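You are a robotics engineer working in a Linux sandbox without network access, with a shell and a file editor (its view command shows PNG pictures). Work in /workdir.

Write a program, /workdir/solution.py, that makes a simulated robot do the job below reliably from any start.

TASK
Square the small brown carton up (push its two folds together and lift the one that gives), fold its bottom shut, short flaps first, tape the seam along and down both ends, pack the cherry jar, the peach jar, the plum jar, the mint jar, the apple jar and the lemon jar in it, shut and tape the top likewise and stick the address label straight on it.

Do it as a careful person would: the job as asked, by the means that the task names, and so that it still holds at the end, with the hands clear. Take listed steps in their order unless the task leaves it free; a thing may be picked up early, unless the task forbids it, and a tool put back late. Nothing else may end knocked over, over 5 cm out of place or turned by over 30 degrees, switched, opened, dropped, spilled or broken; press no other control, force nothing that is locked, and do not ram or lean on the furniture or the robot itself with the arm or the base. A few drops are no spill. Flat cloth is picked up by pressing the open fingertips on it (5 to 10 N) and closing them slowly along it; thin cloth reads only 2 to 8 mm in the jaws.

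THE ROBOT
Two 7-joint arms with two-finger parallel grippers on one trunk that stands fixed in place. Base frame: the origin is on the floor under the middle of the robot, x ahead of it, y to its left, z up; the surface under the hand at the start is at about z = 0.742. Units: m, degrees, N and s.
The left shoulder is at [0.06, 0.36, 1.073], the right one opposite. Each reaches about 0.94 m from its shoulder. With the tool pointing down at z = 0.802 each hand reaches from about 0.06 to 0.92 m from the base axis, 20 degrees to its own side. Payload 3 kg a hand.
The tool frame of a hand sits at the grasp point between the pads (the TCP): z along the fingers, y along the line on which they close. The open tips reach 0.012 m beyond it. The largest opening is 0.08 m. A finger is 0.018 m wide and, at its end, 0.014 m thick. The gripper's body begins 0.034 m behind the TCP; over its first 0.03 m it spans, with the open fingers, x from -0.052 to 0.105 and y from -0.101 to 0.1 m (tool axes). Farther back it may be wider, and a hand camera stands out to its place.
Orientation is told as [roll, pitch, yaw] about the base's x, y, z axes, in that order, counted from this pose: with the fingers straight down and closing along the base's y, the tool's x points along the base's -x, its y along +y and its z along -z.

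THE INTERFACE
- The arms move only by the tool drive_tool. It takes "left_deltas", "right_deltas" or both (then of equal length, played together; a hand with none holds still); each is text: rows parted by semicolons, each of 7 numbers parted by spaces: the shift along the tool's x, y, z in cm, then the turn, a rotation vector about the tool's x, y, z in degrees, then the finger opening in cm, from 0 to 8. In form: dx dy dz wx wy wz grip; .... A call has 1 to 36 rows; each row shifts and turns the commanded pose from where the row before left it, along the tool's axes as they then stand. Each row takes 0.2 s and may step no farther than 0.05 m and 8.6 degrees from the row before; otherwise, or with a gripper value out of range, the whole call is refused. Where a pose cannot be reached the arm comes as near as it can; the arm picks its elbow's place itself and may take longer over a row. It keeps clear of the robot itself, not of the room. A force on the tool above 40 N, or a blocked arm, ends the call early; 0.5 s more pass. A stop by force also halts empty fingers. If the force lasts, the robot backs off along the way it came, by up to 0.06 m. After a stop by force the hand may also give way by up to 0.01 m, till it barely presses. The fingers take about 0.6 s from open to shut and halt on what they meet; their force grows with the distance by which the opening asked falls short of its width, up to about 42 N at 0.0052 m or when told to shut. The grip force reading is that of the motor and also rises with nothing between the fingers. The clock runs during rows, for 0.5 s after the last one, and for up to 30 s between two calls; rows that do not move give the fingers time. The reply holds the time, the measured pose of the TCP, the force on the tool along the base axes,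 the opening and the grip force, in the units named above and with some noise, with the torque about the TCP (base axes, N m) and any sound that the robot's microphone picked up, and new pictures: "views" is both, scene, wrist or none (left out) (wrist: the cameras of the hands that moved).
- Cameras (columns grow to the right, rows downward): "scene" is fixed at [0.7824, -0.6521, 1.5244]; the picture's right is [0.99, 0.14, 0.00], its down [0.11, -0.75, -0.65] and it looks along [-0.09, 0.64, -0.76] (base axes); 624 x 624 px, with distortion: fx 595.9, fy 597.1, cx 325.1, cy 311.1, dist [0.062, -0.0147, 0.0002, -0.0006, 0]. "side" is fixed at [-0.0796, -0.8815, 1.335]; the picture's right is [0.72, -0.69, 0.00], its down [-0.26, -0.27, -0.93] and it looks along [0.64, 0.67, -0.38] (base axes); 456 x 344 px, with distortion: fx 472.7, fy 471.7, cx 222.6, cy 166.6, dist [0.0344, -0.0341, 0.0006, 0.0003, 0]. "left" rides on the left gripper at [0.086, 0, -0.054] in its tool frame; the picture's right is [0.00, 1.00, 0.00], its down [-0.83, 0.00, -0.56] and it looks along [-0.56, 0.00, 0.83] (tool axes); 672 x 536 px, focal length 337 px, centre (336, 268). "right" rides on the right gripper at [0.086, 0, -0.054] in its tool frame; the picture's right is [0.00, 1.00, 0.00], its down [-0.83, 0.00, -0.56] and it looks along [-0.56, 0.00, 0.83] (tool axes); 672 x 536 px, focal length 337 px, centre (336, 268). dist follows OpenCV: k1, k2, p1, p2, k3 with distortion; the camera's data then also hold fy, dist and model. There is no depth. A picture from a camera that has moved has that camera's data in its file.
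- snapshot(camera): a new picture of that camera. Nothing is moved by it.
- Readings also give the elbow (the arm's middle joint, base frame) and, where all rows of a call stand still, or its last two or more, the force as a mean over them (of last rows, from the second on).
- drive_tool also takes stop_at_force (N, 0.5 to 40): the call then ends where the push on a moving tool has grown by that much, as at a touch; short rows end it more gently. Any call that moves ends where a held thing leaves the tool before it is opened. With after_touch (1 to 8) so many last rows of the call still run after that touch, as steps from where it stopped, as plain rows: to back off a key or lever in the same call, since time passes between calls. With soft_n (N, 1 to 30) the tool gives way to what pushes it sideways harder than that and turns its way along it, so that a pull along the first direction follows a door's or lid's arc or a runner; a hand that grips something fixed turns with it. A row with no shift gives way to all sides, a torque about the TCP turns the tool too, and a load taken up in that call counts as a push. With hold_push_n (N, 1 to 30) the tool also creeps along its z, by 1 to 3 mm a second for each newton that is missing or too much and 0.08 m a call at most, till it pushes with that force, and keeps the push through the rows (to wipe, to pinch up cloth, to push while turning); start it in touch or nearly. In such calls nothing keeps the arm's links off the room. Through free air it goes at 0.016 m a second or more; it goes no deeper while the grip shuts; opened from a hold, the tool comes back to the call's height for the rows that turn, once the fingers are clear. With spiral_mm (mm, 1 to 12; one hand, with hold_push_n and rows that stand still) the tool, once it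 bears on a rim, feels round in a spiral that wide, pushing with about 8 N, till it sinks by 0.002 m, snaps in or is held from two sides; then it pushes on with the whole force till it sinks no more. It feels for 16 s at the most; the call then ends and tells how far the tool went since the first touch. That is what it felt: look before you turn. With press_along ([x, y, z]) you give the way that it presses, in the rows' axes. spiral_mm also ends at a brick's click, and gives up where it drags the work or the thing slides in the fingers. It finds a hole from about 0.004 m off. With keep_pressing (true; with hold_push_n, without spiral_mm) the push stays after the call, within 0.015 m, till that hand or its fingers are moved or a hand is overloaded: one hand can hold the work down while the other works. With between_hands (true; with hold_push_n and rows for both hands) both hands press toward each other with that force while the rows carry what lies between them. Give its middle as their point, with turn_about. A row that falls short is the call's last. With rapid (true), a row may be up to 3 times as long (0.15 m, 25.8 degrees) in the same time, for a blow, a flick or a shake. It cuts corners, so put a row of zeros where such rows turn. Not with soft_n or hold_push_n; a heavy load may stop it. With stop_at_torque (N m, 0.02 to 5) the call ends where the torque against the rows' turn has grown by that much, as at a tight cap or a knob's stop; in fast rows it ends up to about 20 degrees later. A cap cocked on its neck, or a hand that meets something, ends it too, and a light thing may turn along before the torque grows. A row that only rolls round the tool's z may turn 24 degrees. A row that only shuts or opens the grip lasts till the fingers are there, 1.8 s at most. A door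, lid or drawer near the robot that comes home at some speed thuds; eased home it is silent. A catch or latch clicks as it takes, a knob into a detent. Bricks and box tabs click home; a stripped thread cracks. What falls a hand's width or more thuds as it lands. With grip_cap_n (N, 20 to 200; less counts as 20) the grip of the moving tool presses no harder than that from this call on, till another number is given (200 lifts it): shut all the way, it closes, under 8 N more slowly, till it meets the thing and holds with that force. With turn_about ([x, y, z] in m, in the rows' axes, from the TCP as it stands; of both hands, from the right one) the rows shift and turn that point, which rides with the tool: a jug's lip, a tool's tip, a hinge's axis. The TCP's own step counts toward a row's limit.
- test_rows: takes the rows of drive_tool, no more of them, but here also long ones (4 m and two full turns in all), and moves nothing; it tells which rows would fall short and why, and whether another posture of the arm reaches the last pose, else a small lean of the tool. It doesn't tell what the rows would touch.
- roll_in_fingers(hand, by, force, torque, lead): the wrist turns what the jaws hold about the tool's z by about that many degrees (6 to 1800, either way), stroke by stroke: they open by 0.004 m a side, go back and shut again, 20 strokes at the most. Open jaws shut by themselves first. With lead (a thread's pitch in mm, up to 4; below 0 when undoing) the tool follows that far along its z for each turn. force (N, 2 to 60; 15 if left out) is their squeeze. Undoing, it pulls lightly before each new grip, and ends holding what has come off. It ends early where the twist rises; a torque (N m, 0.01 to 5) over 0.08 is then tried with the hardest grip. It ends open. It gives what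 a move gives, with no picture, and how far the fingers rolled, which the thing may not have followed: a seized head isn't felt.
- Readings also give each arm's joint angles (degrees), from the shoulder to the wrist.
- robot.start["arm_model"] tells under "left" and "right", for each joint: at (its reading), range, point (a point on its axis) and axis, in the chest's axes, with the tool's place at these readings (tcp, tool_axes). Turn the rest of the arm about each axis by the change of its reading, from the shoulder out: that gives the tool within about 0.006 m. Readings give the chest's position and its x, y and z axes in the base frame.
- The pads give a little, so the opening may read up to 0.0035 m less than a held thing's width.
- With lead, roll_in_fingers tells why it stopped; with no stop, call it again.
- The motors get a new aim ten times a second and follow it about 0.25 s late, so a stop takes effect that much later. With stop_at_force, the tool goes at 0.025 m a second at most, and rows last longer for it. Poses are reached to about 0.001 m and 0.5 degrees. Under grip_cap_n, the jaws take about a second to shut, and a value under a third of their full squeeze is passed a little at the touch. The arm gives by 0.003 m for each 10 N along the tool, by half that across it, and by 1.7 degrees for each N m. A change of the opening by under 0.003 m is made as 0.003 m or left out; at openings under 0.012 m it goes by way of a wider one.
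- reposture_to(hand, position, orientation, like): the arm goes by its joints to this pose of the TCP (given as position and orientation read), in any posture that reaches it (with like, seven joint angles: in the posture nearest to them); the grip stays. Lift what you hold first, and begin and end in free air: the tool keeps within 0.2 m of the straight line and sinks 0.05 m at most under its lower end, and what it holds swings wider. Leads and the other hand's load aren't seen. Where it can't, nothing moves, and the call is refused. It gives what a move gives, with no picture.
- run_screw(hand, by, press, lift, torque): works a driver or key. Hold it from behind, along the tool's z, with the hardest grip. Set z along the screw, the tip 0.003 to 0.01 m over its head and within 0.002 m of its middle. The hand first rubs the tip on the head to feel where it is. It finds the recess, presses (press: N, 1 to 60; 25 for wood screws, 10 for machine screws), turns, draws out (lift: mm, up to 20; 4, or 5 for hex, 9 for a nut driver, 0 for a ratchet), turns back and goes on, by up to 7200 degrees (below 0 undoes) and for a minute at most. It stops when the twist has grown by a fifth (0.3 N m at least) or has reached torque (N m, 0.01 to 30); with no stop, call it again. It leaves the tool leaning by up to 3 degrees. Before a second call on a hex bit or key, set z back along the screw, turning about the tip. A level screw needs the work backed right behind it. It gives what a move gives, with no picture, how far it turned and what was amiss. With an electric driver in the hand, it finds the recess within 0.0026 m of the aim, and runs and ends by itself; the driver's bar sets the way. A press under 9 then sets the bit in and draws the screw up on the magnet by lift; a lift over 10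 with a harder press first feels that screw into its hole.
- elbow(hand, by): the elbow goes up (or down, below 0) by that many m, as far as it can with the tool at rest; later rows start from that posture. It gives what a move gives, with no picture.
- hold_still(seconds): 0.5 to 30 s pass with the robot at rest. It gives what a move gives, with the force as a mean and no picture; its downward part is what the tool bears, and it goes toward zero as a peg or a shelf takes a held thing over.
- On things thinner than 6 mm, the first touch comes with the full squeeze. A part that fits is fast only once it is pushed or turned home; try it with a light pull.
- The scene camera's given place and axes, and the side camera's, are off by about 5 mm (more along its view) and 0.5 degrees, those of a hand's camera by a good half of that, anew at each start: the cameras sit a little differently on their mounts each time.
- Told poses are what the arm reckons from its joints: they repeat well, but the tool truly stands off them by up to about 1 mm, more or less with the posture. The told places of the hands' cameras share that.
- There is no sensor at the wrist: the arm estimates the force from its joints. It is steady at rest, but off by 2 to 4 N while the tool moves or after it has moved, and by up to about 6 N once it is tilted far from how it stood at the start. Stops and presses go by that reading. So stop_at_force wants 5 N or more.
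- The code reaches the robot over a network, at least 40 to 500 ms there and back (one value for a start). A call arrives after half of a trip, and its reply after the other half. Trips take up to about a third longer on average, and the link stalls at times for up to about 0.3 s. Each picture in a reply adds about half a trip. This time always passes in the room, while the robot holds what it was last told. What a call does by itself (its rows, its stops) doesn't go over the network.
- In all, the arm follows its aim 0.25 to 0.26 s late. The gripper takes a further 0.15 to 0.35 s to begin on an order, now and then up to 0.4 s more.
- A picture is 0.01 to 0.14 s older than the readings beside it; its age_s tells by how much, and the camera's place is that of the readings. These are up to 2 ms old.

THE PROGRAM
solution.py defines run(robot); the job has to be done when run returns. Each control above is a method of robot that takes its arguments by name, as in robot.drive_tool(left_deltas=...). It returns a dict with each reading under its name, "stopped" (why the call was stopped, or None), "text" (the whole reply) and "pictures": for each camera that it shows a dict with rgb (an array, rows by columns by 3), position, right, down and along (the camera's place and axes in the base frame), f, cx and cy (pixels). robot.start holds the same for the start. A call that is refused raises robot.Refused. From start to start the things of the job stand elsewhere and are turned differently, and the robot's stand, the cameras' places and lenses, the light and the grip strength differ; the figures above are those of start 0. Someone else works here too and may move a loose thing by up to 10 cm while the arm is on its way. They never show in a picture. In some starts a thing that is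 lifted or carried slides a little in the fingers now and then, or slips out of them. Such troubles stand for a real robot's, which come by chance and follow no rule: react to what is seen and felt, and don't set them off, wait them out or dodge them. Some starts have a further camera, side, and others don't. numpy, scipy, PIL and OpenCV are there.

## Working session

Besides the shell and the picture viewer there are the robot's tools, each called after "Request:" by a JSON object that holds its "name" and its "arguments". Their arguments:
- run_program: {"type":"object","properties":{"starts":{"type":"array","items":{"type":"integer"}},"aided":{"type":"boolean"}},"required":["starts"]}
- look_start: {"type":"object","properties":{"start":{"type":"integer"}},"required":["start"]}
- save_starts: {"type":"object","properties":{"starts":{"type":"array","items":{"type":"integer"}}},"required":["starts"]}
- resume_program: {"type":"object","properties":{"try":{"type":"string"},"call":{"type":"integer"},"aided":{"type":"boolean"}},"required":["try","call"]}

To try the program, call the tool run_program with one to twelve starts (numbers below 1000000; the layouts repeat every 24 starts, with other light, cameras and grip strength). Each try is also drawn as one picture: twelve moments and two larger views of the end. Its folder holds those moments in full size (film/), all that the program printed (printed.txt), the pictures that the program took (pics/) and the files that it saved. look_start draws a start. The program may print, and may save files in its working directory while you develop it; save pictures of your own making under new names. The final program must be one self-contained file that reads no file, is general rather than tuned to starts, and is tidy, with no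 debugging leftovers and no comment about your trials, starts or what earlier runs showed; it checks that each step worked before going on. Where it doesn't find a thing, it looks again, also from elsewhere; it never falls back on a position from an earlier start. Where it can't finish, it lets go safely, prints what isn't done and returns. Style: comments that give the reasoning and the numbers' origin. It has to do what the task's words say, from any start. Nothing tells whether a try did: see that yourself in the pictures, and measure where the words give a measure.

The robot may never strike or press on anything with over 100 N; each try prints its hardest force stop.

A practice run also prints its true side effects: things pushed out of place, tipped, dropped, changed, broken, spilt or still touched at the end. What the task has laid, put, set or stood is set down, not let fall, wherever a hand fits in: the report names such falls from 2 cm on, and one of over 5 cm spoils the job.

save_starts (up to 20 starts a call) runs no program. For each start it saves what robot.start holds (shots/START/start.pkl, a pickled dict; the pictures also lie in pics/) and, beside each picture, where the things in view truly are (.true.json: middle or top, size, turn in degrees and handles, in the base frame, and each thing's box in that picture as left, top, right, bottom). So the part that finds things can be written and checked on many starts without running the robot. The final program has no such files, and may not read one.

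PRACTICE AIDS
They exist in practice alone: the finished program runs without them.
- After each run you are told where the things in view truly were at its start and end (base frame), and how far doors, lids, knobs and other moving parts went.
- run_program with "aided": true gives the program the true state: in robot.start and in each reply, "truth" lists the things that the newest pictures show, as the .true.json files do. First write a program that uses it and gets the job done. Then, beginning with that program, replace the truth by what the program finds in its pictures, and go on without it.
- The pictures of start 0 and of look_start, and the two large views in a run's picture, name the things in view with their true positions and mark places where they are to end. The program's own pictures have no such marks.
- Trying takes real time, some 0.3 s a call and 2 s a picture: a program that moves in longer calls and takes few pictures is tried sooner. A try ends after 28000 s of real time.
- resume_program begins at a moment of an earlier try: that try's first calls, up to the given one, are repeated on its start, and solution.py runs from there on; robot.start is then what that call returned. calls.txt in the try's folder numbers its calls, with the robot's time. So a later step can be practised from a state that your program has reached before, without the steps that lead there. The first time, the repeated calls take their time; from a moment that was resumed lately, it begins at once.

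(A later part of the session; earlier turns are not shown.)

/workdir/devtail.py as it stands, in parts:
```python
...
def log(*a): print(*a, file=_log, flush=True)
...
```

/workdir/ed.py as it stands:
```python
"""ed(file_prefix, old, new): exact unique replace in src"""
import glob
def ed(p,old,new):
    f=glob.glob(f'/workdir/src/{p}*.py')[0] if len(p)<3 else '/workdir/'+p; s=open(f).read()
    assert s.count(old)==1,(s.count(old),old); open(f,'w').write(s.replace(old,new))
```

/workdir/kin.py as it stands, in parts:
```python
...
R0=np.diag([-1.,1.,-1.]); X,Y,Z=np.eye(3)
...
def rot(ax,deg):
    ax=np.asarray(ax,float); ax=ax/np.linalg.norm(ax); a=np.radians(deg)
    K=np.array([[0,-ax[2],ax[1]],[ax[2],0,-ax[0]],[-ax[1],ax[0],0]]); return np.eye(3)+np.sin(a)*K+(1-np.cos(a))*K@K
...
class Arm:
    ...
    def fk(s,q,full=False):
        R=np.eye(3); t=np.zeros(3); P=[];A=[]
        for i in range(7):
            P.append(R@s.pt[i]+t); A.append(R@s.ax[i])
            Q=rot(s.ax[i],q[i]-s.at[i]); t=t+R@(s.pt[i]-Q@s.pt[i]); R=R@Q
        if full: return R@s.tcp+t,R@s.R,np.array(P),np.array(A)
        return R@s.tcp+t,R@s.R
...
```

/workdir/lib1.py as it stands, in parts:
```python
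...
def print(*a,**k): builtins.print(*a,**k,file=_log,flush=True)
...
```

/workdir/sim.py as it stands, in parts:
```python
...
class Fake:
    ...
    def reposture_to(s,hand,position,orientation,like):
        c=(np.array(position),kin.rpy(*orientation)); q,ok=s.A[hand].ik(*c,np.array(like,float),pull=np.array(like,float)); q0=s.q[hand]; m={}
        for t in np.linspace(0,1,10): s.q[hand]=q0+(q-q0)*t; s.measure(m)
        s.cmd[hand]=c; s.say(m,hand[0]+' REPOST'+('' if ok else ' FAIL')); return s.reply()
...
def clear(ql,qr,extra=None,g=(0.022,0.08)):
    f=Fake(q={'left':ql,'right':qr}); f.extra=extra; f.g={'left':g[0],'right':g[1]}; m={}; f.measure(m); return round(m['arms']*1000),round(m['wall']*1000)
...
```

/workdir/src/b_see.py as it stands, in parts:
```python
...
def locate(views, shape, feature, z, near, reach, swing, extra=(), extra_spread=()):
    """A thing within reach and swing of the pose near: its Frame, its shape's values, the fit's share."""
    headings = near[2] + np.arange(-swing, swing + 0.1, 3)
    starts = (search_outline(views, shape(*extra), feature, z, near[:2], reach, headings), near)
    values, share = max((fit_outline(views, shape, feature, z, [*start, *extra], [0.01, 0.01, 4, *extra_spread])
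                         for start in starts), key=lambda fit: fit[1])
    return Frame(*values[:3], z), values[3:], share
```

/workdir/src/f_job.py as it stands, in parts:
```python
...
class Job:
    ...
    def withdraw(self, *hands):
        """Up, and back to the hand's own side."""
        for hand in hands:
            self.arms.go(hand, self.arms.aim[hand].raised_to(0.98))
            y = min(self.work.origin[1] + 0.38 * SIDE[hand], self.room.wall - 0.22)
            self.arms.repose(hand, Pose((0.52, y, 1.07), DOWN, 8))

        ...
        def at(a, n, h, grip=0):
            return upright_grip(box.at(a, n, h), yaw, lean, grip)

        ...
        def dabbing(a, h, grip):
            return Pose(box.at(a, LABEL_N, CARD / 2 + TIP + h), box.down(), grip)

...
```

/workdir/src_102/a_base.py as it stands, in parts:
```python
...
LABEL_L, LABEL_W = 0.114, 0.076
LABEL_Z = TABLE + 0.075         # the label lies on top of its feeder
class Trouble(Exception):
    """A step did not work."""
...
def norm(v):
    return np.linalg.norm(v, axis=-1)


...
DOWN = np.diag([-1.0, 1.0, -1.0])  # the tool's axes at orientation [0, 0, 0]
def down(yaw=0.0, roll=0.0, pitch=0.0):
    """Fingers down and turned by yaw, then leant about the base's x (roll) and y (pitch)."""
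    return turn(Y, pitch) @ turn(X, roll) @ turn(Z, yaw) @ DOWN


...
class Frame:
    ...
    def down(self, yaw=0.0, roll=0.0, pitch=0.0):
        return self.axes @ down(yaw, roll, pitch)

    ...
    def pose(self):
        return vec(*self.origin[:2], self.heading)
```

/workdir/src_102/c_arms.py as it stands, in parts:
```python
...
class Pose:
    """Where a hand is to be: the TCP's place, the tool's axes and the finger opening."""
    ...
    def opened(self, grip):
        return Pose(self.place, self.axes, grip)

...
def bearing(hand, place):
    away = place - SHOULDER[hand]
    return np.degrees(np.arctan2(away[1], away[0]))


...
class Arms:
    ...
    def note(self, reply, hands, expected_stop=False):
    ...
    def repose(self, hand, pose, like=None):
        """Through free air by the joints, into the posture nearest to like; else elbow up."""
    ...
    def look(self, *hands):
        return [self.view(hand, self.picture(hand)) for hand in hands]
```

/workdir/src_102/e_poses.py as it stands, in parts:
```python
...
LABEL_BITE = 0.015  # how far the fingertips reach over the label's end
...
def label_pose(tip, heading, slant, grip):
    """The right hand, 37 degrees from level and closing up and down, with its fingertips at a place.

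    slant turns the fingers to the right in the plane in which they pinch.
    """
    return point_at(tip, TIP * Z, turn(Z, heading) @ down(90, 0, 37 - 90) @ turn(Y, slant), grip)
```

```bash
cd /workdir; cat > v/x.py <<'EOF'
# how far do the logged repostures stray under plain joint interpolation?
import glob,re,numpy as np,kin,collections
from kin import Arm
A={'l':Arm('left',kin.S),'r':Arm('right',kin.S)}
R=collections.defaultdict(list)
for f in sorted(glob.glob('runs/10[23]*/log.txt')):
    q={}; cnt=collections.Counter(); step=0
    for l in open(f):
        if l.startswith('== STEP'): step=int(l.split()[2]); cnt.clear()
        if not l[:1].isdigit(): continue
        for h,qs in re.findall(r'\|([lr]) .*? q([-\d,]+)',l):
            new=np.array(qs.split(','),float)
            if ' RP ' in l and h in q:
                P=np.array([A[h].fk(q[h]+(new-q[h])*t)[0] for t in np.linspace(0,1,21)]); d=P[-1]-P[0]
                t=np.clip((P-P[0])@d/max(d@d,1e-9),0,1); dev=np.linalg.norm(P-P[0]-t[:,None]*d,axis=1).max(); sink=min(P[0,2],P[-1,2])-P[:,2].min()
                name=l.split()[1].split(':')[0]; cnt[name,h]+=1
                R[name,h,cnt[name,h] if name in('take_label','turn_over','stand_bottom_up') else 0].append((dev,sink,abs(new-q[h]).max()))
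            q[h]=new
for k,v in R.items():
    v=np.array(v); print(k,len(v),'dev',np.percentile(v[:,0],[50,100]).round(3),'sink',np.percentile(v[:,1],[50,100]).round(3),'dq',v[:,2].max())
EOF
timeout 200 python3 - < v/x.py; grep -h "take_label" runs/103_start16[5789]/log.txt | cut -c1-130 | head -16
```

```text
('withdraw', 'r', 0) 128 dev [0.03  0.059] sink [0.    0.019] dq 124.0
('withdraw', 'l', 0) 103 dev [0.016 0.046] sink [0. 0.] dq 74.0
('look_at_lying', 'r', 0) 46 dev [0.007 0.045] sink [0.    0.026] dq 108.0
('look_at_lying', 'l', 0) 46 dev [0.006 0.035] sink [0. 0.] dq 121.0
('stand_bottom_up', 'l', 1) 22 dev [0.01  0.013] sink [0.    0.001] dq 35.0
('stand_bottom_up', 'r', 1) 22 dev [0.021 0.022] sink [0. 0.] dq 38.0
('flank', 'l', 0) 175 dev [0.013 0.038] sink [0.    0.006] dq 147.0
('flank', 'r', 0) 175 dev [0.013 0.074] sink [0.    0.069] dq 101.0
('crease_short_flaps', 'r', 0) 44 dev [0.022 0.028] sink [0. 0.] dq 97.0
('crease_short_flaps', 'l', 0) 44 dev [0.022 0.032] sink [0.004 0.013] dq 93.0
('grip_gun', 'l', 0) 96 dev [0.012 0.034] sink [0.    0.015] dq 93.0
('carry_gun', 'l', 0) 47 dev [0.013 0.025] sink [0.    0.001] dq 63.0
('put_gun_back', 'l', 0) 47 dev [0.015 0.024] sink [0. 0.] dq 63.0
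('taped', 'r', 0) 44 dev [0.012 0.014] sink [0. 0.] dq 96.0
('taped', 'l', 0) 44 dev [0.012 0.015] sink [0. 0.] dq 90.0
('turn_over', 'l', 1) 22 dev [0.047 0.049] sink [0.019 0.028] dq 117.0
('turn_over', 'r', 1) 22 dev [0.041 0.044] sink [0.038 0.042] dq 81.0
('turn_over', 'l', 2) 22 dev [0.061 0.064] sink [0.007 0.012] dq 98.0
('turn_over', 'l', 3) 22 dev [0.08  0.082] sink [0. 0.] dq 118.0
('take_label', 'r', 1) 22 dev [0.012 0.029] sink [0. 0.] dq 102.0
('take_label', 'r', 2) 21 dev [0.166 0.184] sink [0.149 0.167] dq 138.0
('dab_label', 'r', 0) 21 dev [0.184 0.202] sink [0.171 0.188] dq 131.0
('look_below', 'r', 0) 4 dev [0.    0.001] sink [0. 0.] dq 89.0
('look_below', 'l', 0) 2 dev [0. 0.] sink [0. 0.] dq 90.0
505 take_label:1807 RP |r 0.691,-0.246,0.987 lag 0.1,0.1,0.2 F 1,1,-0 g80.0/0 q15,21,-5,103,2,56,9 
  LOC take_label:1808 label_outline 0.7608 -0.2464 -0.0 [] share 0.97
507 take_label:1816 RP |r 0.649,-0.247,0.949 lag 0.3,-0.4,0.5 F -2,0,-2 g80.0/0 q-69,56,81,134,-134,47,7 
508 take_label:1817  |r 0.708,-0.246,0.828 lag -0.9,0.3,-0.2 F -2,1,-1 g30.2/0 q-54,69,65,118,-148,46,11 
509 take_label:1818  |r 0.709,-0.246,0.828 lag -0.1,-0.0,-0.1 F -3,1,-1 g14.2/0 q-54,69,65,118,-148,46,11 
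510 take_label:1819  |r 0.709,-0.246,0.833 lag 0.2,0.7,4.6 F -3,2,9 g3.1/22 q-55,69,65,118,-149,47,11 
511 take_label:1820  |r 0.709,-0.247,0.848 lag -0.4,-0.3,0.2 F -2,2,-1 g0.4/22 q-56,67,67,119,-146,46,9 
512 take_label:1821  |r 0.719,-0.246,0.888 lag -0.4,0.3,0.1 F -3,2,-2 g0.4/22 q-56,64,70,119,-140,45,6 
513 take_label:1822  |r 0.729,-0.246,0.958 lag -0.6,0.1,-0.0 F -2,1,-1 g0.4/21 q-59,59,76,118,-129,44,-0 
495 take_label:1807 RP |r 0.689,-0.345,0.988 lag 0.2,-0.6,0.5 F 1,0,0 g79.6/0 q3,18,-2,106,1,55,1 
  LOC take_label:1808 label_outline 0.7584 -0.3441 0.2 [] share 0.97
497 take_label:1816 RP |r 0.647,-0.345,0.949 lag 0.1,-0.4,0.6 F 0,-2,-1 g79.6/0 q-82,53,79,134,-136,35,3 
498 take_label:1817  |r 0.707,-0.344,0.828 lag 0.0,0.4,-0.5 F -1,-2,-1 g30.1/0 q-66,69,64,118,-151,37,5 
499 take_label:1818  |r 0.707,-0.344,0.828 lag -0.1,0.3,-0.4 F -1,-2,-1 g14.0/0 q-66,69,64,118,-151,37,6 
500 take_label:1819  |r 0.707,-0.343,0.833 lag 0.2,0.9,4.9 F -1,-1,9 g3.2/25 q-66,69,65,118,-152,37,6 
501 take_label:1820  |r 0.706,-0.344,0.848 lag -1.0,0.1,-0.2 F 0,-1,-0 g0.4/16 q-67,67,66,119,-148,36,5 
```

```bash
cd /workdir; cat kin.py | head -50; grep -h "dab_label.*RP\|lay_label" runs/103_start16[57]/log.txt | cut -c1-130; cat > exp.py <<'EOF'
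job.withdraw("left")
label = job.room.label
arms.repose("right", Pose(label.at(-0.07, 0, 0.17), label.down(), 8))
label, _, share = locate(arms.look("right"), label_outline, whiteness, LABEL_Z, label.pose, 0.12, 21)
slant = np.clip(label.heading - bearing("right", label.origin) - 5, 0, 20)
pinch = label_pose(label.at(LABEL_BITE - LABEL_L / 2, 0, 0.004), label.heading, slant, 3)
for rise in (0, 0, 0.002, 0.02, 0.05):
    try:
        arms.repose("right", pinch - 0.06 * label.along + (0.12 + rise) * Z, (-70, 70, 63, 122, -150, 36, 0)); log("OK", rise); break
    except P.Refused as e: log("refused", rise, e)
raise Trouble("exp over")
EOF
EXP=exp.py ./mk 11 103_start164:11
```

```text
import numpy as np, pickle
from scipy.spatial.transform import Rotation as Rot
from scipy.optimize import least_squares
R0=np.diag([-1.,1.,-1.]); X,Y,Z=np.eye(3)
def rpy(r,p,y): return Rot.from_euler('xyz',[r,p,y],degrees=True).as_matrix()@R0
def rot(ax,deg):
    ax=np.asarray(ax,float); ax=ax/np.linalg.norm(ax); a=np.radians(deg)
    K=np.array([[0,-ax[2],ax[1]],[ax[2],0,-ax[0]],[-ax[1],ax[0],0]]); return np.eye(3)+np.sin(a)*K+(1-np.cos(a))*K@K
S=pickle.load(open('/workdir/shots/0/start.pkl','rb'))
class Arm:
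    def __init__(s,h,start=S):
        m=start['arm_model'][h]; c=np.array(start['chest position'])
        s.at=np.array(m['at']); s.lim=np.array(m['range']); s.pt=np.array(m['point'])+c; s.ax=np.array(m['axis']); s.tcp=np.array(m['tcp'])+c; s.R=np.array(m['tool_axes']).T
        u,_,vt=np.linalg.svd(s.R); s.R=u@vt; s.h=h
    def fk(s,q,full=False):
        R=np.eye(3); t=np.zeros(3); P=[];A=[]
        for i in range(7):
            P.append(R@s.pt[i]+t); A.append(R@s.ax[i])
            Q=rot(s.ax[i],q[i]-s.at[i]); t=t+R@(s.pt[i]-Q@s.pt[i]); R=R@Q
        if full: return R@s.tcp+t,R@s.R,np.array(P),np.array(A)
        return R@s.tcp+t,R@s.R
    def ik(s,p,R,q0,it=60,pull=None,margin=3):
        q=np.array(q0,float)
        for k in range(it):
            p1,R1,P,A=s.fk(q,True)
            e=np.r_[p-p1,0.3*Rot.from_matrix(R@R1.T).as_rotvec()]
            if np.linalg.norm(e)<2e-4 and (pull is None or k>20): return q,True
            J=np.vstack([np.cross(A,p1-P).T,0.3*A.T])
            lo=q<=s.lim[:,0]+margin+1e-6; hi=q>=s.lim[:,1]-margin-1e-6
            for _ in range(2):
                Jp=J.T@np.linalg.inv(J@J.T+1e-4*np.eye(6)); d=Jp@e
                if pull is not None and k<=20: d+=0.3*(np.eye(7)-Jp@J)@np.radians(pull-q)
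                bad=(lo&(d<0))|(hi&(d>0))
                if not bad.any(): break
                J=J.copy(); J[:,bad]=0
            d*=min(1,0.4/np.abs(d).max()); q=np.clip(q+np.degrees(d),s.lim[:,0]+margin,s.lim[:,1]-margin)
        return q,False
    def all(s,p,R,n=40,seed=0):
        rng=np.random.default_rng(seed); out=[]
        for _ in range(n):
            q0=rng.uniform(s.lim[:,0],s.lim[:,1]); q0[1]=abs(q0[1])*0.8; q0[0]*=0.5
            q,ok=s.ik(np.array(p,float),R,q0)
            if ok: out.append((q,s.fk(q,True)[2]))
        return out
    def report(s,p,R,n=60,k=8):
        o=[(q,P) for q,P in s.all(p,R,n) if abs(q[0])<125]
        o.sort(key=lambda a:a[1][3][1])
        for q,P in o[::max(1,len(o)//k)]: print('   ',np.round(q).astype(int),'elbow',np.round(P[3],2),'wrist',np.round(P[4],2))
        if not o: print('    none')
def frame(z,x):
514 lay_label:1835  |r 0.606,-0.006,0.933 lag -0.3,0.1,-0.0 F -2,-1,1 g0.4/21 q-39,60,76,124,-134,48,5 
515 lay_label:1836  |r 0.583,-0.016,0.862 lag -0.0,-0.4,0.2 F -2,0,0 g0.4/22 q-37,65,70,127,-145,51,11 
516 lay_label:1838  |r 0.583,-0.016,0.862 lag -0.0,-0.4,0.2 F -3,-0,0 g12.4/0 q-37,65,70,127,-145,51,11 
517 lay_label:1839  |r 0.550,-0.028,0.863 lag 0.1,0.1,0.4 F -3,2,1 g12.4/0 q-40,63,71,134,-146,53,14 
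518 lay_label:1840  |r 0.506,-0.045,0.981 lag 0.1,-0.1,-0.3 F -1,0,1 g12.4/0 q-57,54,92,144,-128,52,8 
519 dab_label:1850 RP |r 0.627,0.001,0.998 lag 0.0,0.0,0.1 F -1,1,-1 g12.4/0 q32,25,1,94,-0,60,12 
504 lay_label:1835  |r 0.612,-0.015,0.934 lag -0.6,0.0,0.4 F 0,-1,-0 g0.4/17 q-39,58,75,123,-134,45,5 
505 lay_label:1836  |r 0.589,-0.024,0.862 lag -0.3,-0.3,-0.0 F 0,-2,-1 g0.4/17 q-38,64,69,126,-145,48,11 
506 lay_label:1838  |r 0.589,-0.024,0.862 lag -0.3,-0.3,0.1 F 0,-1,-1 g12.4/0 q-38,64,69,126,-145,48,11 
507 lay_label:1839  |r 0.556,-0.037,0.863 lag -0.5,0.3,0.5 F -0,-1,-2 g12.4/0 q-41,61,70,133,-146,50,15 
508 lay_label:1840  |r 0.512,-0.055,0.981 lag -0.4,-0.7,-0.3 F -0,-2,-1 g12.4/0 q-58,51,92,144,-128,48,8 
509 dab_label:1850 RP |r 0.633,-0.006,0.998 lag -0.3,0.4,0.0 F 0,1,1 g12.4/0 q32,26,-0,94,0,60,10 
('103_start164', 11) resume call 482
```

Request:
{"name": "resume_program", "arguments": {"try": "103_start164", "call": 482, "aided": true}}

```text
start 164: the program ran to its end; ended at 893 s after 6 calls; force stops 0; side effects: none; picture: runs/104_start164/film.png
truly, at the start (base frame, m): cherry jar middle [0.628, 0.261, 0.77], turned 161.0 degrees; small brown carton inside top [0.679, 0.086, 0.82], turned -97.0 degrees; peach jar middle [0.729, 0.295, 0.77], turned -90.0 degrees; plum jar middle [0.823, 0.292, 0.77], turned -84.0 degrees; mint jar middle [0.674, -0.364, 0.77], turned 160.0 degrees; apple jar middle [0.633, -0.207, 0.77], turned 70.0 degrees; lemon jar middle [0.755, -0.215, 0.77], turned -62.0 degrees; address label middle [0.757, -0.335, 0.817], turned -90.0 degrees; small brown carton left bottom flap middle [0.643, 0.121, 0.75], turned to 0.0 degrees (shut 90.0, open 0.0); small brown carton right bottom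 flap middle [0.618, -0.088, 0.746], turned to -0.0 degrees (shut 90.0, open 0.0); small brown carton front bottom flap middle [0.636, 0.091, 0.744], turned to 0.0 degrees (shut 90.0, open 0.0); small brown carton back bottom flap middle [0.618, -0.058, 0.753], turned to 0.0 degrees (shut 90.0, open 0.0); small brown carton left wall middle [0.722, 0.111, 0.75], turned to 2.0 degrees (shut 90.0, open 0.0); small brown carton right wall middle [0.697, -0.098, 0.746], turned to 2.0 degrees (shut 90.0, open 0.0); small brown carton back wall middle [0.701, -0.068, 0.753], turned to 178.0 degrees (shut 90.0, open 0.0); label feeder middle [0.783, -0.335, 0.779], turned -90.0 degrees
truly, at the end (base frame, m): small brown carton middle [0.641, -0.045, 0.789], turned -159.0 degrees; cherry jar middle [0.622, 0.0, 0.773], turned -166.0 degrees; small brown carton inside top [0.614, 0.027, 0.75], turned -159.0 degrees; peach jar middle [0.604, 0.051, 0.773], turned -151.0 degrees; plum jar middle [0.642, 0.091, 0.777], turned -59.0 degrees; mint jar middle [0.666, 0.03, 0.777], turned -179.0 degrees; apple jar middle [0.587, -0.037, 0.777], turned -131.0 degrees; lemon jar middle [0.562, 0.024, 0.777], turned 89.0 degrees; address label middle [0.757, -0.335, 0.817], turned -90.0 degrees; label feeder middle [0.783, -0.335, 0.779], turned -90.0 degrees; small brown carton front top flap middle [0.628, -0.009, 0.835], turned to 90.2 degrees (shut 90.0, open 0.0); small brown carton right top flap middle [0.549, 0.003, 0.831], turned to 89.9 degrees (shut 90.0, open 0.0); small brown carton right wall middle [0.513, -0.011, 0.789], turned to 89.2 degrees (shut 90.0, open 0.0); small brown carton front bottom flap middle [0.628, -0.009, 0.744], turned to 90.0 degrees (shut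 90.0, open 0.0); small brown carton back top flap middle [0.599, 0.063, 0.835], turned to 90.2 degrees (shut 90.0, open 0.0); small brown carton back wall middle [0.585, 0.098, 0.789], turned to 90.8 degrees (shut 90.0, open 0.0)
truly, parts that move: small brown carton left bottom flap turns from 90 (shut) to 0 (open) degrees: 0 at the start, 0 to 109.5 on the way, 89.7 at the end; small brown carton right bottom flap turns from 90 (shut) to 0 (open) degrees: -0 at the start, -0 to 108.7 on the way, 89.7 at the end; small brown carton front bottom flap turns from 90 (shut) to 0 (open) degrees: 0 at the start, -147.4 to 90.3 on the way, 90 at the end; small brown carton back bottom flap turns from 90 (shut) to 0 (open) degrees: 0 at the start, -150.8 to 90.3 on the way, 90 at the end; small brown carton left wall turns from 90 (shut) to 0 (open) degrees: 2 at the start, 2 to 135 on the way, 89.2 at the end; small brown carton right wall turns from 90 (shut) to 0 (open) degrees: 2 at the start, 2 to 135 on the way, 89.2 at the end; small brown carton back wall turns from 90 (shut) to 0 (open) degrees: 178 at the start, 45 to 178 on the way, 90.8 at the end; small brown carton left top flap turns from 90 (shut) to 0 (open) degrees: 0 at the start, -1.2 to 101.7 on the way, 89.9 at the end
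```

```bash
cd /workdir; cat runs/104*/log.txt | cut -c1-200 | head -20; python3 -c "
import kin
print(kin.Arm('right').lim.T)"
```

```text
resumed from 103_start164 11
483 withdraw:992  |l 0.564,0.158,0.994 lag -0.1,0.2,-0.1 F -2,-2,-1 g80.1/0 q7,5,15,125,-1,51,-47 
484 withdraw:994 RP |l 0.520,0.368,1.070 lag -0.2,0.1,-0.1 F -2,-1,-0 g80.1/0 q-1,-15,0,135,0,59,-1 
485  RP |r 0.688,-0.336,0.987 lag 0.4,-0.3,0.0 F 2,4,1 g79.8/0 q3,18,-1,107,1,55,1 
  LOC  label_outline 0.7569 -0.3355 0.3 [] share 0.97
487  RP |r 0.645,-0.336,0.948 lag -0.2,-0.4,-0.1 F 4,2,1 g79.8/0 q-81,53,80,134,-136,36,4 
OK 0
== TROUBLE exp over ['<module>:11']
    TRUTH box 0.6130 0.0265 0.7890 psi 20.6 age 4 ctn [0.641, -0.045, 0.789] y-159.0 t90 frbo 90 riwa 89 bawa 91 leto 90 rito 90 frto 90 bato 90
    cherr 0.622,0.000,0.773 peach 0.604,0.051,0.773 plum  0.642,0.091,0.777 mint  0.666,0.030,0.777 apple 0.587,-0.037,0.777 lemon 0.562,0.024,0.777 addre 0.757,-0.335,0.817 y-90.0 t0 red t 0.690,0.42
[[-164.  -99. -164.    6. -164.  -33. -209.]
 [ 164.   99.  164.  174.  164.  179.  119.]]
```

```bash
cd /workdir; cat > v/x.py <<'EOF'
import glob,re,numpy as np,kin,sim
from kin import Arm,Rot,R0
from scipy.optimize import minimize
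A=Arm('right',kin.S); pairs=[]
for f in sorted(glob.glob('runs/10[23]*/log.txt')):
    q=None
    for l in open(f):
        m=re.search(r'\|r .*? q([-\d,]+)',l)
        if not m or not l[:1].isdigit(): continue
        new=np.array(m[1].split(','),float)
        if ' RP ' in l and '_label' in l and abs(new[4]-q[4])>90: pairs.append((q,new))
        q=new
print(len(pairs))
def leg(a,b):
    P=np.array([A.fk(a+(b-a)*t)[0] for t in np.linspace(0,1,9)]); d=P[-1]-P[0]
    t=np.clip((P-P[0])@d/max(d@d,1e-9),0,1); return np.linalg.norm(P-P[0]-t[:,None]*d,axis=1).max(),min(P[0,2],P[-1,2])-P[:,2].min()
ends=np.array([e for p in pairs for e in p]); sub=ends[::7]
def pose_of(v): return np.array(v[:3]),kin.rot(kin.Y,v[5])@kin.rot(kin.X,v[4])@kin.rot(kin.Z,v[3])@R0
def cost(q):
    L=np.array([leg(e,q) for e in sub]); p=A.fk(q)[0]
    return L[:,0].max()+2*L[:,1].max()+0.3*np.linalg.norm(p-(0.62,-0.25,1.05))+0.01*max(0,30-q[5])
q0=np.array([-35,25,40,120,-68,50,4.])
r=minimize(cost,q0,method='Nelder-Mead',options=dict(maxfev=500,initial_simplex=np.vstack([q0,q0+12*np.eye(7)])))
q=r.x; p,R=A.fk(q); print(q.round(),p.round(3),Rot.from_matrix(R@R0.T).as_euler('zxy',degrees=True).round(),r.fun)
L=np.array([leg(e,q) for e in ends]); print(L.max(0))
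EOF
OMP_NUM_THREADS=1 timeout 400 python3 - < v/x.py
```

```text
42
[-35.  40.  51. 116. -58.  60. -17.] [ 0.619 -0.271  0.841] [ 68. -19.   1.] 0.10903974363638419
[0.06404251 0.00482753]
```

```bash
cd /workdir; sed -i 's/+0.3\*np.linalg.norm(p-(0.62,-0.25,1.05))/+0.3*np.linalg.norm(p-(0.62,-0.25,1.05))+3*max(0,1.03-p[2])/; s/q0=np.array(\[-35,25,40,120,-68,50,4.\])/q0=np.array([-45,20,65,115,-68,60,-10.])/' v/x.py; OMP_NUM_THREADS=1 timeout 400 python3 - < v/x.py
```

```text
42
[ -70.   -3.   94.  137. -102.   59.   31.] [ 0.615 -0.253  1.056] [ 99. -35. -75.] 0.03438480442675181
[0.09889984 0.00317569]
```

```bash
cd /workdir; python3 - <<'EOF'
from ed import ed
ed('c','''        orientation = Rotation.from_matrix(pose.axes @ DOWN).as_euler("xyz", degrees=True)
        self.note(self.robot.reposture_to(hand=hand, position=pose.place.tolist(), orientation=orientation.tolist(),
                                          like=[float(angle) for angle in like]), [hand])
        self.aim[hand] = pose.opened(self.aim[hand].grip)
''','''        orientation = Rotation.from_matrix(pose.axes @ DOWN).as_euler("xyz", degrees=True).tolist()
        for rise in (0, 0.01, 0.03, 0.06):  # if it finds no way, there may be one that ends a little higher
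            goal = pose.opened(self.aim[hand].grip) + rise * Z
            with suppress(self.robot.Refused):
                self.note(self.robot.reposture_to(hand=hand, position=goal.place.tolist(), orientation=orientation,
                                                  like=[float(angle) for angle in like]), [hand])
                self.aim[hand] = goal
                return
        raise Trouble(f"the {hand} arm finds no way")
''')
ed('f','''GUN_ALOFT = (5, 14, 0, 95, 0, 90, -170)
''','''GUN_ALOFT = (5, 14, 0, 95, 0, 90, -170)
# For the label the right elbow swings out and the forearm turns over. By way of this pose the hand stays high meanwhile.
LABEL_POSTURE = (-70, 70, 63, 122, -150, 36, 0)
HALF_OVER = Pose((0.62, -0.25, 1.06), down(95, -35, -75), 8), (-70, 0, 94, 137, -102, 59, 30)
''')
ed('f','''            arms.repose("right", pinch - 0.06 * label.along + 0.12 * Z, (-70, 70, 63, 122, -150, 36, 0))
''','''            arms.repose("right", *HALF_OVER)
            arms.repose("right", pinch - 0.06 * label.along + 0.12 * Z, LABEL_POSTURE)
''')
ed('f','''        arms.repose("right", dabbing(0, 0.15, 0))
''','''        arms.repose("right", *HALF_OVER)
        arms.repose("right", dabbing(0, 0.15, 0))
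''')
EOF
awk 'length>120' src/*.py; sed -i 's/^# For the label the right elbow swings out and the forearm turns over. By way of this pose the hand stays high meanwhile./# For the label the right elbow swings out and the forearm turns over; by way of HALF_OVER the hand stays high./' src/f_job.py; awk 'length>120' src/*.py; export OMP_NUM_THREADS=1; timeout 500 ./fk; grep -c LAYOUT /tmp/f.txt; grep -c TROUBLE /tmp/f.txt; grep -E "label:|FAIL|Error" /tmp/f.txt | head -12 | cut -c1-150
```

```text
# For the label the right elbow swings out and the forearm turns over. By way of this pose the hand stays high meanwhile.
24
0
```

```bash
cd /workdir; ./mk final; cp solution.py final_105.py; ./mk 11
```

```text
(no output)
```

Request:
{"name": "run_program", "arguments": {"starts": [175,176,177,178,179,180,181,182,183,184,185,186], "aided": true}}

```text
start 175: the program ran to its end; ended at 137 s after 78 calls; force stops 0; side effects: none; picture: runs/105_start175/film.png
truly, at the start (base frame, m): small brown carton middle [0.744, 0.189, 0.744], turned -99.0 degrees; cherry jar middle [0.65, 0.376, 0.77], turned -99.0 degrees; small brown carton inside top [0.705, 0.195, 0.82], turned -99.0 degrees; peach jar middle [0.729, 0.355, 0.77], turned -123.0 degrees; plum jar middle [0.819, 0.377, 0.77], turned 93.0 degrees; mint jar middle [0.9, -0.191, 0.77], turned 174.0 degrees; apple jar middle [0.666, -0.093, 0.77], turned -64.0 degrees; lemon jar middle [0.687, -0.248, 0.77], turned 103.0 degrees; address label middle [0.767, -0.25, 0.817], turned -87.0 degrees; small brown carton left bottom flap middle [0.67, 0.231, 0.75], turned to 0.0 degrees (shut 90.0, open 0.0); small brown carton front bottom flap middle [0.661, 0.202, 0.744], turned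 to 0.0 degrees (shut 90.0, open 0.0); small brown carton left wall middle [0.749, 0.218, 0.75], turned to 2.0 degrees (shut 90.0, open 0.0); small brown carton left top flap middle [0.828, 0.205, 0.75], turned to 0.0 degrees (shut 90.0, open 0.0); small brown carton back bottom flap middle [0.637, 0.054, 0.753], turned to 0.0 degrees (shut 90.0, open 0.0); small brown carton front top flap middle [0.827, 0.175, 0.744], turned to 0.0 degrees (shut 90.0, open 0.0); small brown carton right bottom flap middle [0.636, 0.024, 0.746], turned to -0.0 degrees (shut 90.0, open 0.0)
truly, at the end (base frame, m): small brown carton middle [0.744, 0.189, 0.744], turned -99.0 degrees; cherry jar middle [0.59, 0.222, 0.77], turned -115.0 degrees; small brown carton inside top [0.705, 0.195, 0.82], turned -99.0 degrees; peach jar middle [0.729, 0.355, 0.77], turned -123.0 degrees; plum jar middle [0.819, 0.377, 0.77], turned 93.0 degrees; mint jar middle [0.9, -0.191, 0.77], turned 174.0 degrees; apple jar middle [0.589, -0.238, 0.77], turned -75.0 degrees; lemon jar middle [0.687, -0.248, 0.77], turned 103.0 degrees; address label middle [0.767, -0.25, 0.817], turned -87.0 degrees; label feeder middle [0.793, -0.249, 0.779], turned -87.0 degrees; small brown carton left bottom flap middle [0.67, 0.231, 0.75], turned to 0.0 degrees (shut 90.0, open 0.0); small brown carton right wall middle [0.715, 0.011, 0.746], turned to 2.0 degrees (shut 90.0, open 0.0); small brown carton right bottom flap middle [0.636, 0.024, 0.746], turned to -0.0 degrees (shut 90.0, open 0.0); small brown carton front bottom flap middle [0.661, 0.202, 0.744], turned to 0.0 degrees (shut 90.0, open 0.0); small brown carton right top flap middle [0.794, -0.002, 0.746], turned to -0.0 degrees (shut 90.0, open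 0.0); small brown carton back wall middle [0.72, 0.041, 0.753], turned to 178.0 degrees (shut 90.0, open 0.0)
truly, parts that move: small brown carton left bottom flap turns from 90 (shut) to 0 (open) degrees: 0 at the start, 0 to 0 on the way, 0 at the end; small brown carton front bottom flap turns from 90 (shut) to 0 (open) degrees: 0 at the start, 0 to 0 on the way, 0 at the end; small brown carton left wall turns from 90 (shut) to 0 (open) degrees: 2 at the start, 2 to 2 on the way, 2 at the end; small brown carton left top flap turns from 90 (shut) to 0 (open) degrees: 0 at the start, 0 to 0 on the way, 0 at the end; small brown carton back bottom flap turns from 90 (shut) to 0 (open) degrees: 0 at the start, 0 to 0 on the way, 0 at the end; small brown carton front top flap turns from 90 (shut) to 0 (open) degrees: 0 at the start, 0 to 0 on the way, 0 at the end; small brown carton right bottom flap turns from 90 (shut) to 0 (open) degrees: -0 at the start, -0 to -0 on the way, -0 at the end; small brown carton right wall turns from 90 (shut) to 0 (open) degrees: 2 at the start, 2 to 2 on the way, 2 at the end

start 176: the program ran to its end; ended at 944 s after 543 calls; force stops 0; side effects: none; picture: runs/105_start176/film.png
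truly, at the start (base frame, m): small brown carton middle [0.67, 0.1, 0.744], turned -91.0 degrees; cherry jar middle [0.638, 0.264, 0.77], turned -98.0 degrees; small brown carton inside top [0.63, 0.101, 0.82], turned -91.0 degrees; peach jar middle [0.716, 0.28, 0.77], turned -7.0 degrees; plum jar middle [0.801, 0.249, 0.77], turned -87.0 degrees; mint jar middle [0.634, -0.266, 0.77], turned -154.0 degrees; apple jar middle [0.747, -0.244, 0.77], turned -178.0 degrees; lemon jar middle [0.819, -0.215, 0.77], turned 10.0 degrees; address label middle [0.76, -0.345, 0.817], turned -90.0 degrees; small brown carton left bottom flap middle [0.59, 0.131, 0.75], turned to 0.0 degrees (shut 90.0, open 0.0); small brown carton front bottom flap middle [0.586, 0.101, 0.744], turned to 0.0 degrees (shut 90.0, open 0.0); small brown carton left wall middle [0.67, 0.13, 0.75], turned to 2.0 degrees (shut 90.0, open 0.0); small brown carton left top flap middle [0.75, 0.129, 0.75], turned to 0.0 degrees (shut 90.0, open 0.0); small brown carton front top flap middle [0.754, 0.099, 0.744], turned to 0.0 degrees (shut 90.0, open 0.0); red tape gun middle [0.787, 0.43, 0.771], turned 19.0 degrees; small brown carton back bottom flap middle [0.584, -0.049, 0.753], turned to 0.0 degrees (shut 90.0, open 0.0)
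truly, at the end (base frame, m): small brown carton middle [0.638, -0.044, 0.789], turned -160.0 degrees; cherry jar middle [0.619, 0.0, 0.773], turned -81.0 degrees; small brown carton inside top [0.611, 0.028, 0.75], turned -160.0 degrees; peach jar middle [0.6, 0.052, 0.773], turned 31.0 degrees; plum jar middle [0.642, 0.09, 0.777], turned -36.0 degrees; mint jar middle [0.663, 0.029, 0.777], turned -173.0 degrees; apple jar middle [0.581, -0.038, 0.777], turned -47.0 degrees; lemon jar middle [0.56, 0.023, 0.777], turned -161.0 degrees; address label middle [0.622, -0.005, 0.837], turned -70.0 degrees; small brown carton back top flap middle [0.598, 0.064, 0.835], turned to 90.2 degrees (shut 90.0, open 0.0); label feeder middle [0.786, -0.345, 0.779], turned -90.0 degrees; small brown carton back wall middle [0.585, 0.1, 0.789], turned to 90.1 degrees (shut 90.0, open 0.0); red tape gun middle [0.789, 0.428, 0.771], turned 17.0 degrees; small brown carton left top flap middle [0.676, 0.052, 0.831], turned to 89.9 degrees (shut 90.0, open 0.0); small brown carton front top flap middle [0.625, -0.008, 0.835], turned to 90.2 degrees (shut 90.0, open 0.0); small brown carton right top flap middle [0.547, 0.004, 0.831], turned to 89.9 degrees (shut 90.0, open 0.0)
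truly, parts that move: small brown carton left bottom flap turns from 90 (shut) to 0 (open) degrees: 0 at the start, 0 to 109.7 on the way, 89.7 at the end; small brown carton front bottom flap turns from 90 (shut) to 0 (open) degrees: 0 at the start, -148 to 90.3 on the way, 90 at the end; small brown carton left wall turns from 90 (shut) to 0 (open) degrees: 2 at the start, 2 to 135 on the way, 89.9 at the end; small brown carton left top flap turns from 90 (shut) to 0 (open) degrees: 0 at the start, -1.3 to 102.6 on the way, 89.9 at the end; small brown carton front top flap turns from 90 (shut) to 0 (open) degrees: 0 at the start, -148.3 to 90.3 on the way, 90.2 at the end; small brown carton back bottom flap turns from 90 (shut) to 0 (open) degrees: 0 at the start, -150.9 to 90.3 on the way, 90 at the end; small brown carton right wall turns from 90 (shut) to 0 (open) degrees: 2 at the start, 2 to 135 on the way, 89.9 at the end; small brown carton right top flap turns from 90 (shut) to 0 (open) degrees: -0 at the start, -0 to 103.6 on the way, 89.9 at the end

start 177: the program ran to its end; ended at 1140 s after 536 calls; force stops 0; side effects: none; picture: runs/105_start177/film.png
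truly, at the start (base frame, m): small brown carton middle [0.648, 0.1, 0.744], turned -93.0 degrees; cherry jar middle [0.59, 0.269, 0.77], turned -58.0 degrees; small brown carton inside top [0.608, 0.102, 0.82], turned -93.0 degrees; peach jar middle [0.663, 0.275, 0.77], turned -178.0 degrees; plum jar middle [0.792, 0.258, 0.77], turned -112.0 degrees; mint jar middle [0.653, -0.221, 0.77], turned 56.0 degrees; apple jar middle [0.621, -0.304, 0.77], turned -119.0 degrees; lemon jar middle [0.728, -0.206, 0.77], turned 11.0 degrees; address label middle [0.754, -0.35, 0.817], turned -89.0 degrees; red tape gun middle [0.761, 0.434, 0.771], turned 2.0 degrees; small brown carton left bottom flap middle [0.569, 0.134, 0.75], turned to 0.0 degrees (shut 90.0, open 0.0); small brown carton left wall middle [0.649, 0.13, 0.75], turned to 2.0 degrees (shut 90.0, open 0.0); small brown carton right bottom flap middle [0.56, -0.076, 0.746], turned to -0.0 degrees (shut 90.0, open 0.0); small brown carton back bottom flap middle [0.557, -0.046, 0.753], turned to 0.0 degrees (shut 90.0, open 0.0); small brown carton right wall middle [0.639, -0.08, 0.746], turned to 2.0 degrees (shut 90.0, open 0.0); small brown carton front bottom flap middle [0.564, 0.104, 0.744], turned to 0.0 degrees (shut 90.0, open 0.0)
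truly, at the end (base frame, m): small brown carton middle [0.64, -0.042, 0.789], turned -160.0 degrees; cherry jar middle [0.621, 0.001, 0.773], turned -79.0 degrees; small brown carton inside top [0.614, 0.03, 0.75], turned -160.0 degrees; peach jar middle [0.604, 0.052, 0.773], turned 119.0 degrees; plum jar middle [0.641, 0.091, 0.777], turned -81.0 degrees; mint jar middle [0.664, 0.03, 0.777], turned 70.0 degrees; apple jar middle [0.582, -0.037, 0.777], turned 76.0 degrees; lemon jar middle [0.559, 0.025, 0.777], turned -132.0 degrees; address label middle [0.625, -0.002, 0.837], turned -70.0 degrees; small brown carton back top flap middle [0.599, 0.065, 0.835], turned to 90.2 degrees (shut 90.0, open 0.0); label feeder middle [0.78, -0.349, 0.779], turned -89.0 degrees; small brown carton back wall middle [0.586, 0.101, 0.789], turned to 90.8 degrees (shut 90.0, open 0.0); red tape gun middle [0.782, 0.434, 0.771], turned 2.0 degrees; small brown carton left top flap middle [0.678, 0.053, 0.831], turned to 89.9 degrees (shut 90.0, open 0.0); small brown carton right top flap middle [0.548, 0.006, 0.831], turned to 89.9 degrees (shut 90.0, open 0.0); small brown carton front top flap middle [0.627, -0.007, 0.835], turned to 90.2 degrees (shut 90.0, open 0.0)
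truly, parts that move: small brown carton left bottom flap turns from 90 (shut) to 0 (open) degrees: 0 at the start, 0 to 109.3 on the way, 89.7 at the end; small brown carton left wall turns from 90 (shut) to 0 (open) degrees: 2 at the start, 2 to 135 on the way, 89.2 at the end; small brown carton right bottom flap turns from 90 (shut) to 0 (open) degrees: -0 at the start, -0 to 108.9 on the way, 89.7 at the end; small brown carton back bottom flap turns from 90 (shut) to 0 (open) degrees: 0 at the start, -148.7 to 90.3 on the way, 90 at the end; small brown carton right wall turns from 90 (shut) to 0 (open) degrees: 2 at the start, 2 to 135 on the way, 89.2 at the end; small brown carton front bottom flap turns from 90 (shut) to 0 (open) degrees: 0 at the start, -148.5 to 90.3 on the way, 90 at the end; small brown carton left top flap turns from 90 (shut) to 0 (open) degrees: 0 at the start, -1.2 to 101.9 on the way, 89.9 at the end; small brown carton right top flap turns from 90 (shut) to 0 (open) degrees: -0 at the start, -0 to 104.4 on the way, 89.9 at the end

start 178: the program ran to its end; ended at 983 s after 544 calls; force stops 0; side effects: none; picture: runs/105_start178/film.png
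truly, at the start (base frame, m): small brown carton middle [0.66, 0.186, 0.744], turned -74.0 degrees; cherry jar middle [0.614, 0.363, 0.77], turned -24.0 degrees; small brown carton inside top [0.622, 0.175, 0.82], turned -74.0 degrees; peach jar middle [0.691, 0.346, 0.77], turned -88.0 degrees; plum jar middle [0.783, 0.356, 0.77], turned 14.0 degrees; mint jar middle [0.609, -0.121, 0.77], turned -52.0 degrees; apple jar middle [0.671, -0.212, 0.77], turned 102.0 degrees; lemon jar middle [0.767, -0.12, 0.77], turned 71.0 degrees; address label middle [0.871, -0.216, 0.817], turned -63.0 degrees; small brown carton left bottom flap middle [0.574, 0.193, 0.75], turned to 0.0 degrees (shut 90.0, open 0.0); small brown carton right bottom flap middle [0.632, -0.009, 0.746], turned to -0.0 degrees (shut 90.0, open 0.0); small brown carton back bottom flap middle [0.62, 0.018, 0.753], turned to 0.0 degrees (shut 90.0, open 0.0); small brown carton front bottom flap middle [0.579, 0.163, 0.744], turned to 0.0 degrees (shut 90.0, open 0.0); small brown carton left wall middle [0.651, 0.215, 0.75], turned to 2.0 degrees (shut 90.0, open 0.0); small brown carton right wall middle [0.709, 0.012, 0.746], turned to 2.0 degrees (shut 90.0, open 0.0); small brown carton back wall middle [0.701, 0.041, 0.753], turned to 178.0 degrees (shut 90.0, open 0.0)
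truly, at the end (base frame, m): small brown carton middle [0.641, -0.042, 0.789], turned -160.0 degrees; cherry jar middle [0.62, 0.004, 0.773], turned -41.0 degrees; small brown carton inside top [0.614, 0.03, 0.75], turned -160.0 degrees; peach jar middle [0.601, 0.055, 0.773], turned -117.0 degrees; plum jar middle [0.641, 0.093, 0.777], turned 31.0 degrees; mint jar middle [0.662, 0.032, 0.777], turned -11.0 degrees; apple jar middle [0.578, -0.036, 0.777], turned -125.0 degrees; lemon jar middle [0.555, 0.025, 0.777], turned -106.0 degrees; address label middle [0.625, -0.004, 0.837], turned -70.0 degrees; red tape gun middle [0.739, 0.486, 0.771], turned 2.0 degrees; small brown carton back wall middle [0.585, 0.102, 0.789], turned to 91.0 degrees (shut 90.0, open 0.0); small brown carton back top flap middle [0.599, 0.066, 0.835], turned to 90.2 degrees (shut 90.0, open 0.0); small brown carton front top flap middle [0.628, -0.006, 0.835], turned to 90.2 degrees (shut 90.0, open 0.0); small brown carton right top flap middle [0.548, 0.007, 0.831], turned to 89.9 degrees (shut 90.0, open 0.0)
truly, parts that move: small brown carton left bottom flap turns from 90 (shut) to 0 (open) degrees: 0 at the start, 0 to 110 on the way, 89.7 at the end; small brown carton right bottom flap turns from 90 (shut) to 0 (open) degrees: -0 at the start, -0 to 109.9 on the way, 89.7 at the end; small brown carton back bottom flap turns from 90 (shut) to 0 (open) degrees: 0 at the start, -149.9 to 90.3 on the way, 90 at the end; small brown carton front bottom flap turns from 90 (shut) to 0 (open) degrees: 0 at the start, -148.3 to 90.3 on the way, 90 at the end; small brown carton left wall turns from 90 (shut) to 0 (open) degrees: 2 at the start, 2 to 135 on the way, 89 at the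 end; small brown carton right wall turns from 90 (shut) to 0 (open) degrees: 2 at the start, 2 to 135 on the way, 89 at the end; small brown carton back wall turns from 90 (shut) to 0 (open) degrees: 178 at the start, 45 to 178 on the way, 91 at the end; small brown carton left top flap turns from 90 (shut) to 0 (open) degrees: 0 at the start, -1.1 to 103.1 on the way, 89.9 at the end

start 179: the program ran to its end; ended at 1001 s after 564 calls; force stops 0; side effects: none; picture: runs/105_start179/film.png
truly, at the start (base frame, m): small brown carton middle [0.71, 0.195, 0.744], turned -90.0 degrees; cherry jar middle [0.626, 0.359, 0.77], turned -3.0 degrees; small brown carton inside top [0.67, 0.195, 0.82], turned -90.0 degrees; peach jar middle [0.705, 0.349, 0.77], turned -135.0 degrees; plum jar middle [0.828, 0.361, 0.77], turned 126.0 degrees; mint jar middle [0.587, -0.128, 0.77], turned -178.0 degrees; apple jar middle [0.792, -0.093, 0.77], turned -66.0 degrees; lemon jar middle [0.622, -0.194, 0.77], turned -3.0 degrees; address label middle [0.76, -0.245, 0.817], turned -90.0 degrees; label feeder middle [0.786, -0.245, 0.779], turned -90.0 degrees; small brown carton left bottom flap middle [0.63, 0.225, 0.75], turned to 0.0 degrees (shut 90.0, open 0.0); small brown carton front bottom flap middle [0.626, 0.195, 0.744], turned to 0.0 degrees (shut 90.0, open 0.0); small brown carton right bottom flap middle [0.63, 0.015, 0.746], turned to -0.0 degrees (shut 90.0, open 0.0); small brown carton right wall middle [0.71, 0.014, 0.746], turned to 2.0 degrees (shut 90.0, open 0.0); small brown carton left wall middle [0.71, 0.225, 0.75], turned to 2.0 degrees (shut 90.0, open 0.0); small brown carton back bottom flap middle [0.626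, 0.045, 0.753], turned to 0.0 degrees (shut 90.0, open 0.0)
truly, at the end (base frame, m): small brown carton middle [0.637, -0.034, 0.789], turned -160.0 degrees; cherry jar middle [0.623, 0.014, 0.773], turned -108.0 degrees; peach jar middle [0.604, 0.064, 0.773], turned -164.0 degrees; plum jar middle [0.644, 0.104, 0.777], turned 144.0 degrees; mint jar middle [0.666, 0.042, 0.777], turned -144.0 degrees; apple jar middle [0.582, -0.024, 0.777], turned 76.0 degrees; lemon jar middle [0.56, 0.036, 0.777], turned 76.0 degrees; address label middle [0.623, 0.006, 0.837], turned -70.0 degrees; red tape gun middle [0.761, 0.496, 0.771], turned 9.0 degrees; label feeder middle [0.786, -0.245, 0.779], turned -90.0 degrees; small brown carton back wall middle [0.584, 0.11, 0.789], turned to 90.3 degrees (shut 90.0, open 0.0); small brown carton back top flap middle [0.597, 0.074, 0.835], turned to 90.2 degrees (shut 90.0, open 0.0); small brown carton front top flap middle [0.624, 0.002, 0.835], turned to 90.2 degrees (shut 90.0, open 0.0); small brown carton right top flap middle [0.546, 0.015, 0.831], turned to 89.9 degrees (shut 90.0, open 0.0); small brown carton left top flap middle [0.675, 0.061, 0.831], turned to 89.9 degrees (shut 90.0, open 0.0)
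truly, parts that move: small brown carton left bottom flap turns from 90 (shut) to 0 (open) degrees: 0 at the start, 0 to 109.2 on the way, 89.7 at the end; small brown carton front bottom flap turns from 90 (shut) to 0 (open) degrees: 0 at the start, -148.1 to 90.3 on the way, 90 at the end; small brown carton right bottom flap turns from 90 (shut) to 0 (open) degrees: -0 at the start, -0 to 109.5 on the way, 89.7 at the end; small brown carton right wall turns from 90 (shut) to 0 (open) degrees: 2 at the start, 2 to 135 on the way, 89.7 at the end; small brown carton left wall turns from 90 (shut) to 0 (open) degrees: 2 at the start, 2 to 135 on the way, 89.7 at the end; small brown carton back bottom flap turns from 90 (shut) to 0 (open) degrees: 0 at the start, -150.2 to 90.3 on the way, 90 at the end; small brown carton left top flap turns from 90 (shut) to 0 (open) degrees: 0 at the start, -1.2 to 103 on the way, 89.9 at the end; small brown carton right top flap turns from 90 (shut) to 0 (open) degrees: -0 at the start, -0 to 102.9 on the way, 89.9 at the end

start 180: the program ran to its end; ended at 1043 s after 535 calls; force stops 0; side effects: none; picture: runs/105_start180/film.png
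truly, at the start (base frame, m): cherry jar middle [0.606, 0.359, 0.77], turned 115.0 degrees; small brown carton inside top [0.678, 0.165, 0.82], turned -108.0 degrees; peach jar middle [0.714, 0.365, 0.77], turned -82.0 degrees; plum jar middle [0.813, 0.378, 0.77], turned 78.0 degrees; mint jar middle [0.613, -0.116, 0.77], turned 126.0 degrees; apple jar middle [0.906, -0.151, 0.77], turned 88.0 degrees; lemon jar middle [0.654, -0.233, 0.77], turned -142.0 degrees; address label middle [0.741, -0.209, 0.817], turned -93.0 degrees; small brown carton left bottom flap middle [0.649, 0.206, 0.75], turned to 0.0 degrees (shut 90.0, open 0.0); small brown carton right wall middle [0.66, -0.019, 0.746], turned to 2.0 degrees (shut 90.0, open 0.0); small brown carton right bottom flap middle [0.584, 0.006, 0.746], turned to -0.0 degrees (shut 90.0, open 0.0); label feeder middle [0.767, -0.211, 0.779], turned -93.0 degrees; small brown carton front bottom flap middle [0.636, 0.178, 0.744], turned to 0.0 degrees (shut 90.0, open 0.0); small brown carton back wall middle [0.67, 0.01, 0.753], turned to 178.0 degrees (shut 90.0, open 0.0); small brown carton back bottom flap middle [0.59, 0.036, 0.753], turned to 0.0 degrees (shut 90.0, open 0.0); small brown carton right top flap middle [0.736, -0.043, 0.746], turned to -0.0 degrees (shut 90.0, open 0.0)
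truly, at the end (base frame, m): small brown carton middle [0.638, 0.005, 0.789], turned -159.0 degrees; cherry jar middle [0.62, 0.051, 0.773], turned 123.0 degrees; peach jar middle [0.6, 0.101, 0.773], turned -29.0 degrees; plum jar middle [0.638, 0.14, 0.777], turned 71.0 degrees; mint jar middle [0.661, 0.08, 0.777], turned 122.0 degrees; apple jar middle [0.58, 0.014, 0.777], turned 167.0 degrees; lemon jar middle [0.556, 0.074, 0.777], turned 46.0 degrees; address label middle [0.622, 0.047, 0.837], turned -70.0 degrees; label feeder middle [0.767, -0.211, 0.779], turned -93.0 degrees; small brown carton back wall middle [0.583, 0.149, 0.789], turned to 90.4 degrees (shut 90.0, open 0.0); small brown carton back top flap middle [0.596, 0.113, 0.835], turned to 90.2 degrees (shut 90.0, open 0.0); small brown carton front top flap middle [0.624, 0.041, 0.835], turned to 90.2 degrees (shut 90.0, open 0.0); small brown carton right top flap middle [0.546, 0.053, 0.831], turned to 89.9 degrees (shut 90.0, open 0.0); red tape gun middle [0.806, 0.528, 0.771], turned 15.0 degrees; small brown carton right wall middle [0.51, 0.039, 0.789], turned to 89.6 degrees (shut 90.0, open 0.0); small brown carton left top flap middle [0.675, 0.101, 0.831], turned to 89.9 degrees (shut 90.0, open 0.0)
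truly, parts that move: small brown carton left bottom flap turns from 90 (shut) to 0 (open) degrees: 0 at the start, 0 to 109.2 on the way, 89.7 at the end; small brown carton right wall turns from 90 (shut) to 0 (open) degrees: 2 at the start, 2 to 135 on the way, 89.6 at the end; small brown carton right bottom flap turns from 90 (shut) to 0 (open) degrees: -0 at the start, -0 to 109.4 on the way, 89.7 at the end; small brown carton front bottom flap turns from 90 (shut) to 0 (open) degrees: 0 at the start, -148.4 to 90.3 on the way, 90 at the end; small brown carton back wall turns from 90 (shut) to 0 (open) degrees: 178 at the start, 45 to 178 on the way, 90.4 at the end; small brown carton back bottom flap turns from 90 (shut) to 0 (open) degrees: 0 at the start, -151 to 90.3 on the way, 90 at the end; small brown carton right top flap turns from 90 (shut) to 0 (open) degrees: -0 at the start, -0 to 102.4 on the way, 89.9 at the end; small brown carton left wall turns from 90 (shut) to 0 (open) degrees: 2 at the start, 2 to 135 on the way, 89.6 at the end

start 181: the program ran to its end; ended at 627 s after 375 calls; force stops 0; side effects: none; picture: runs/105_start181/film.png
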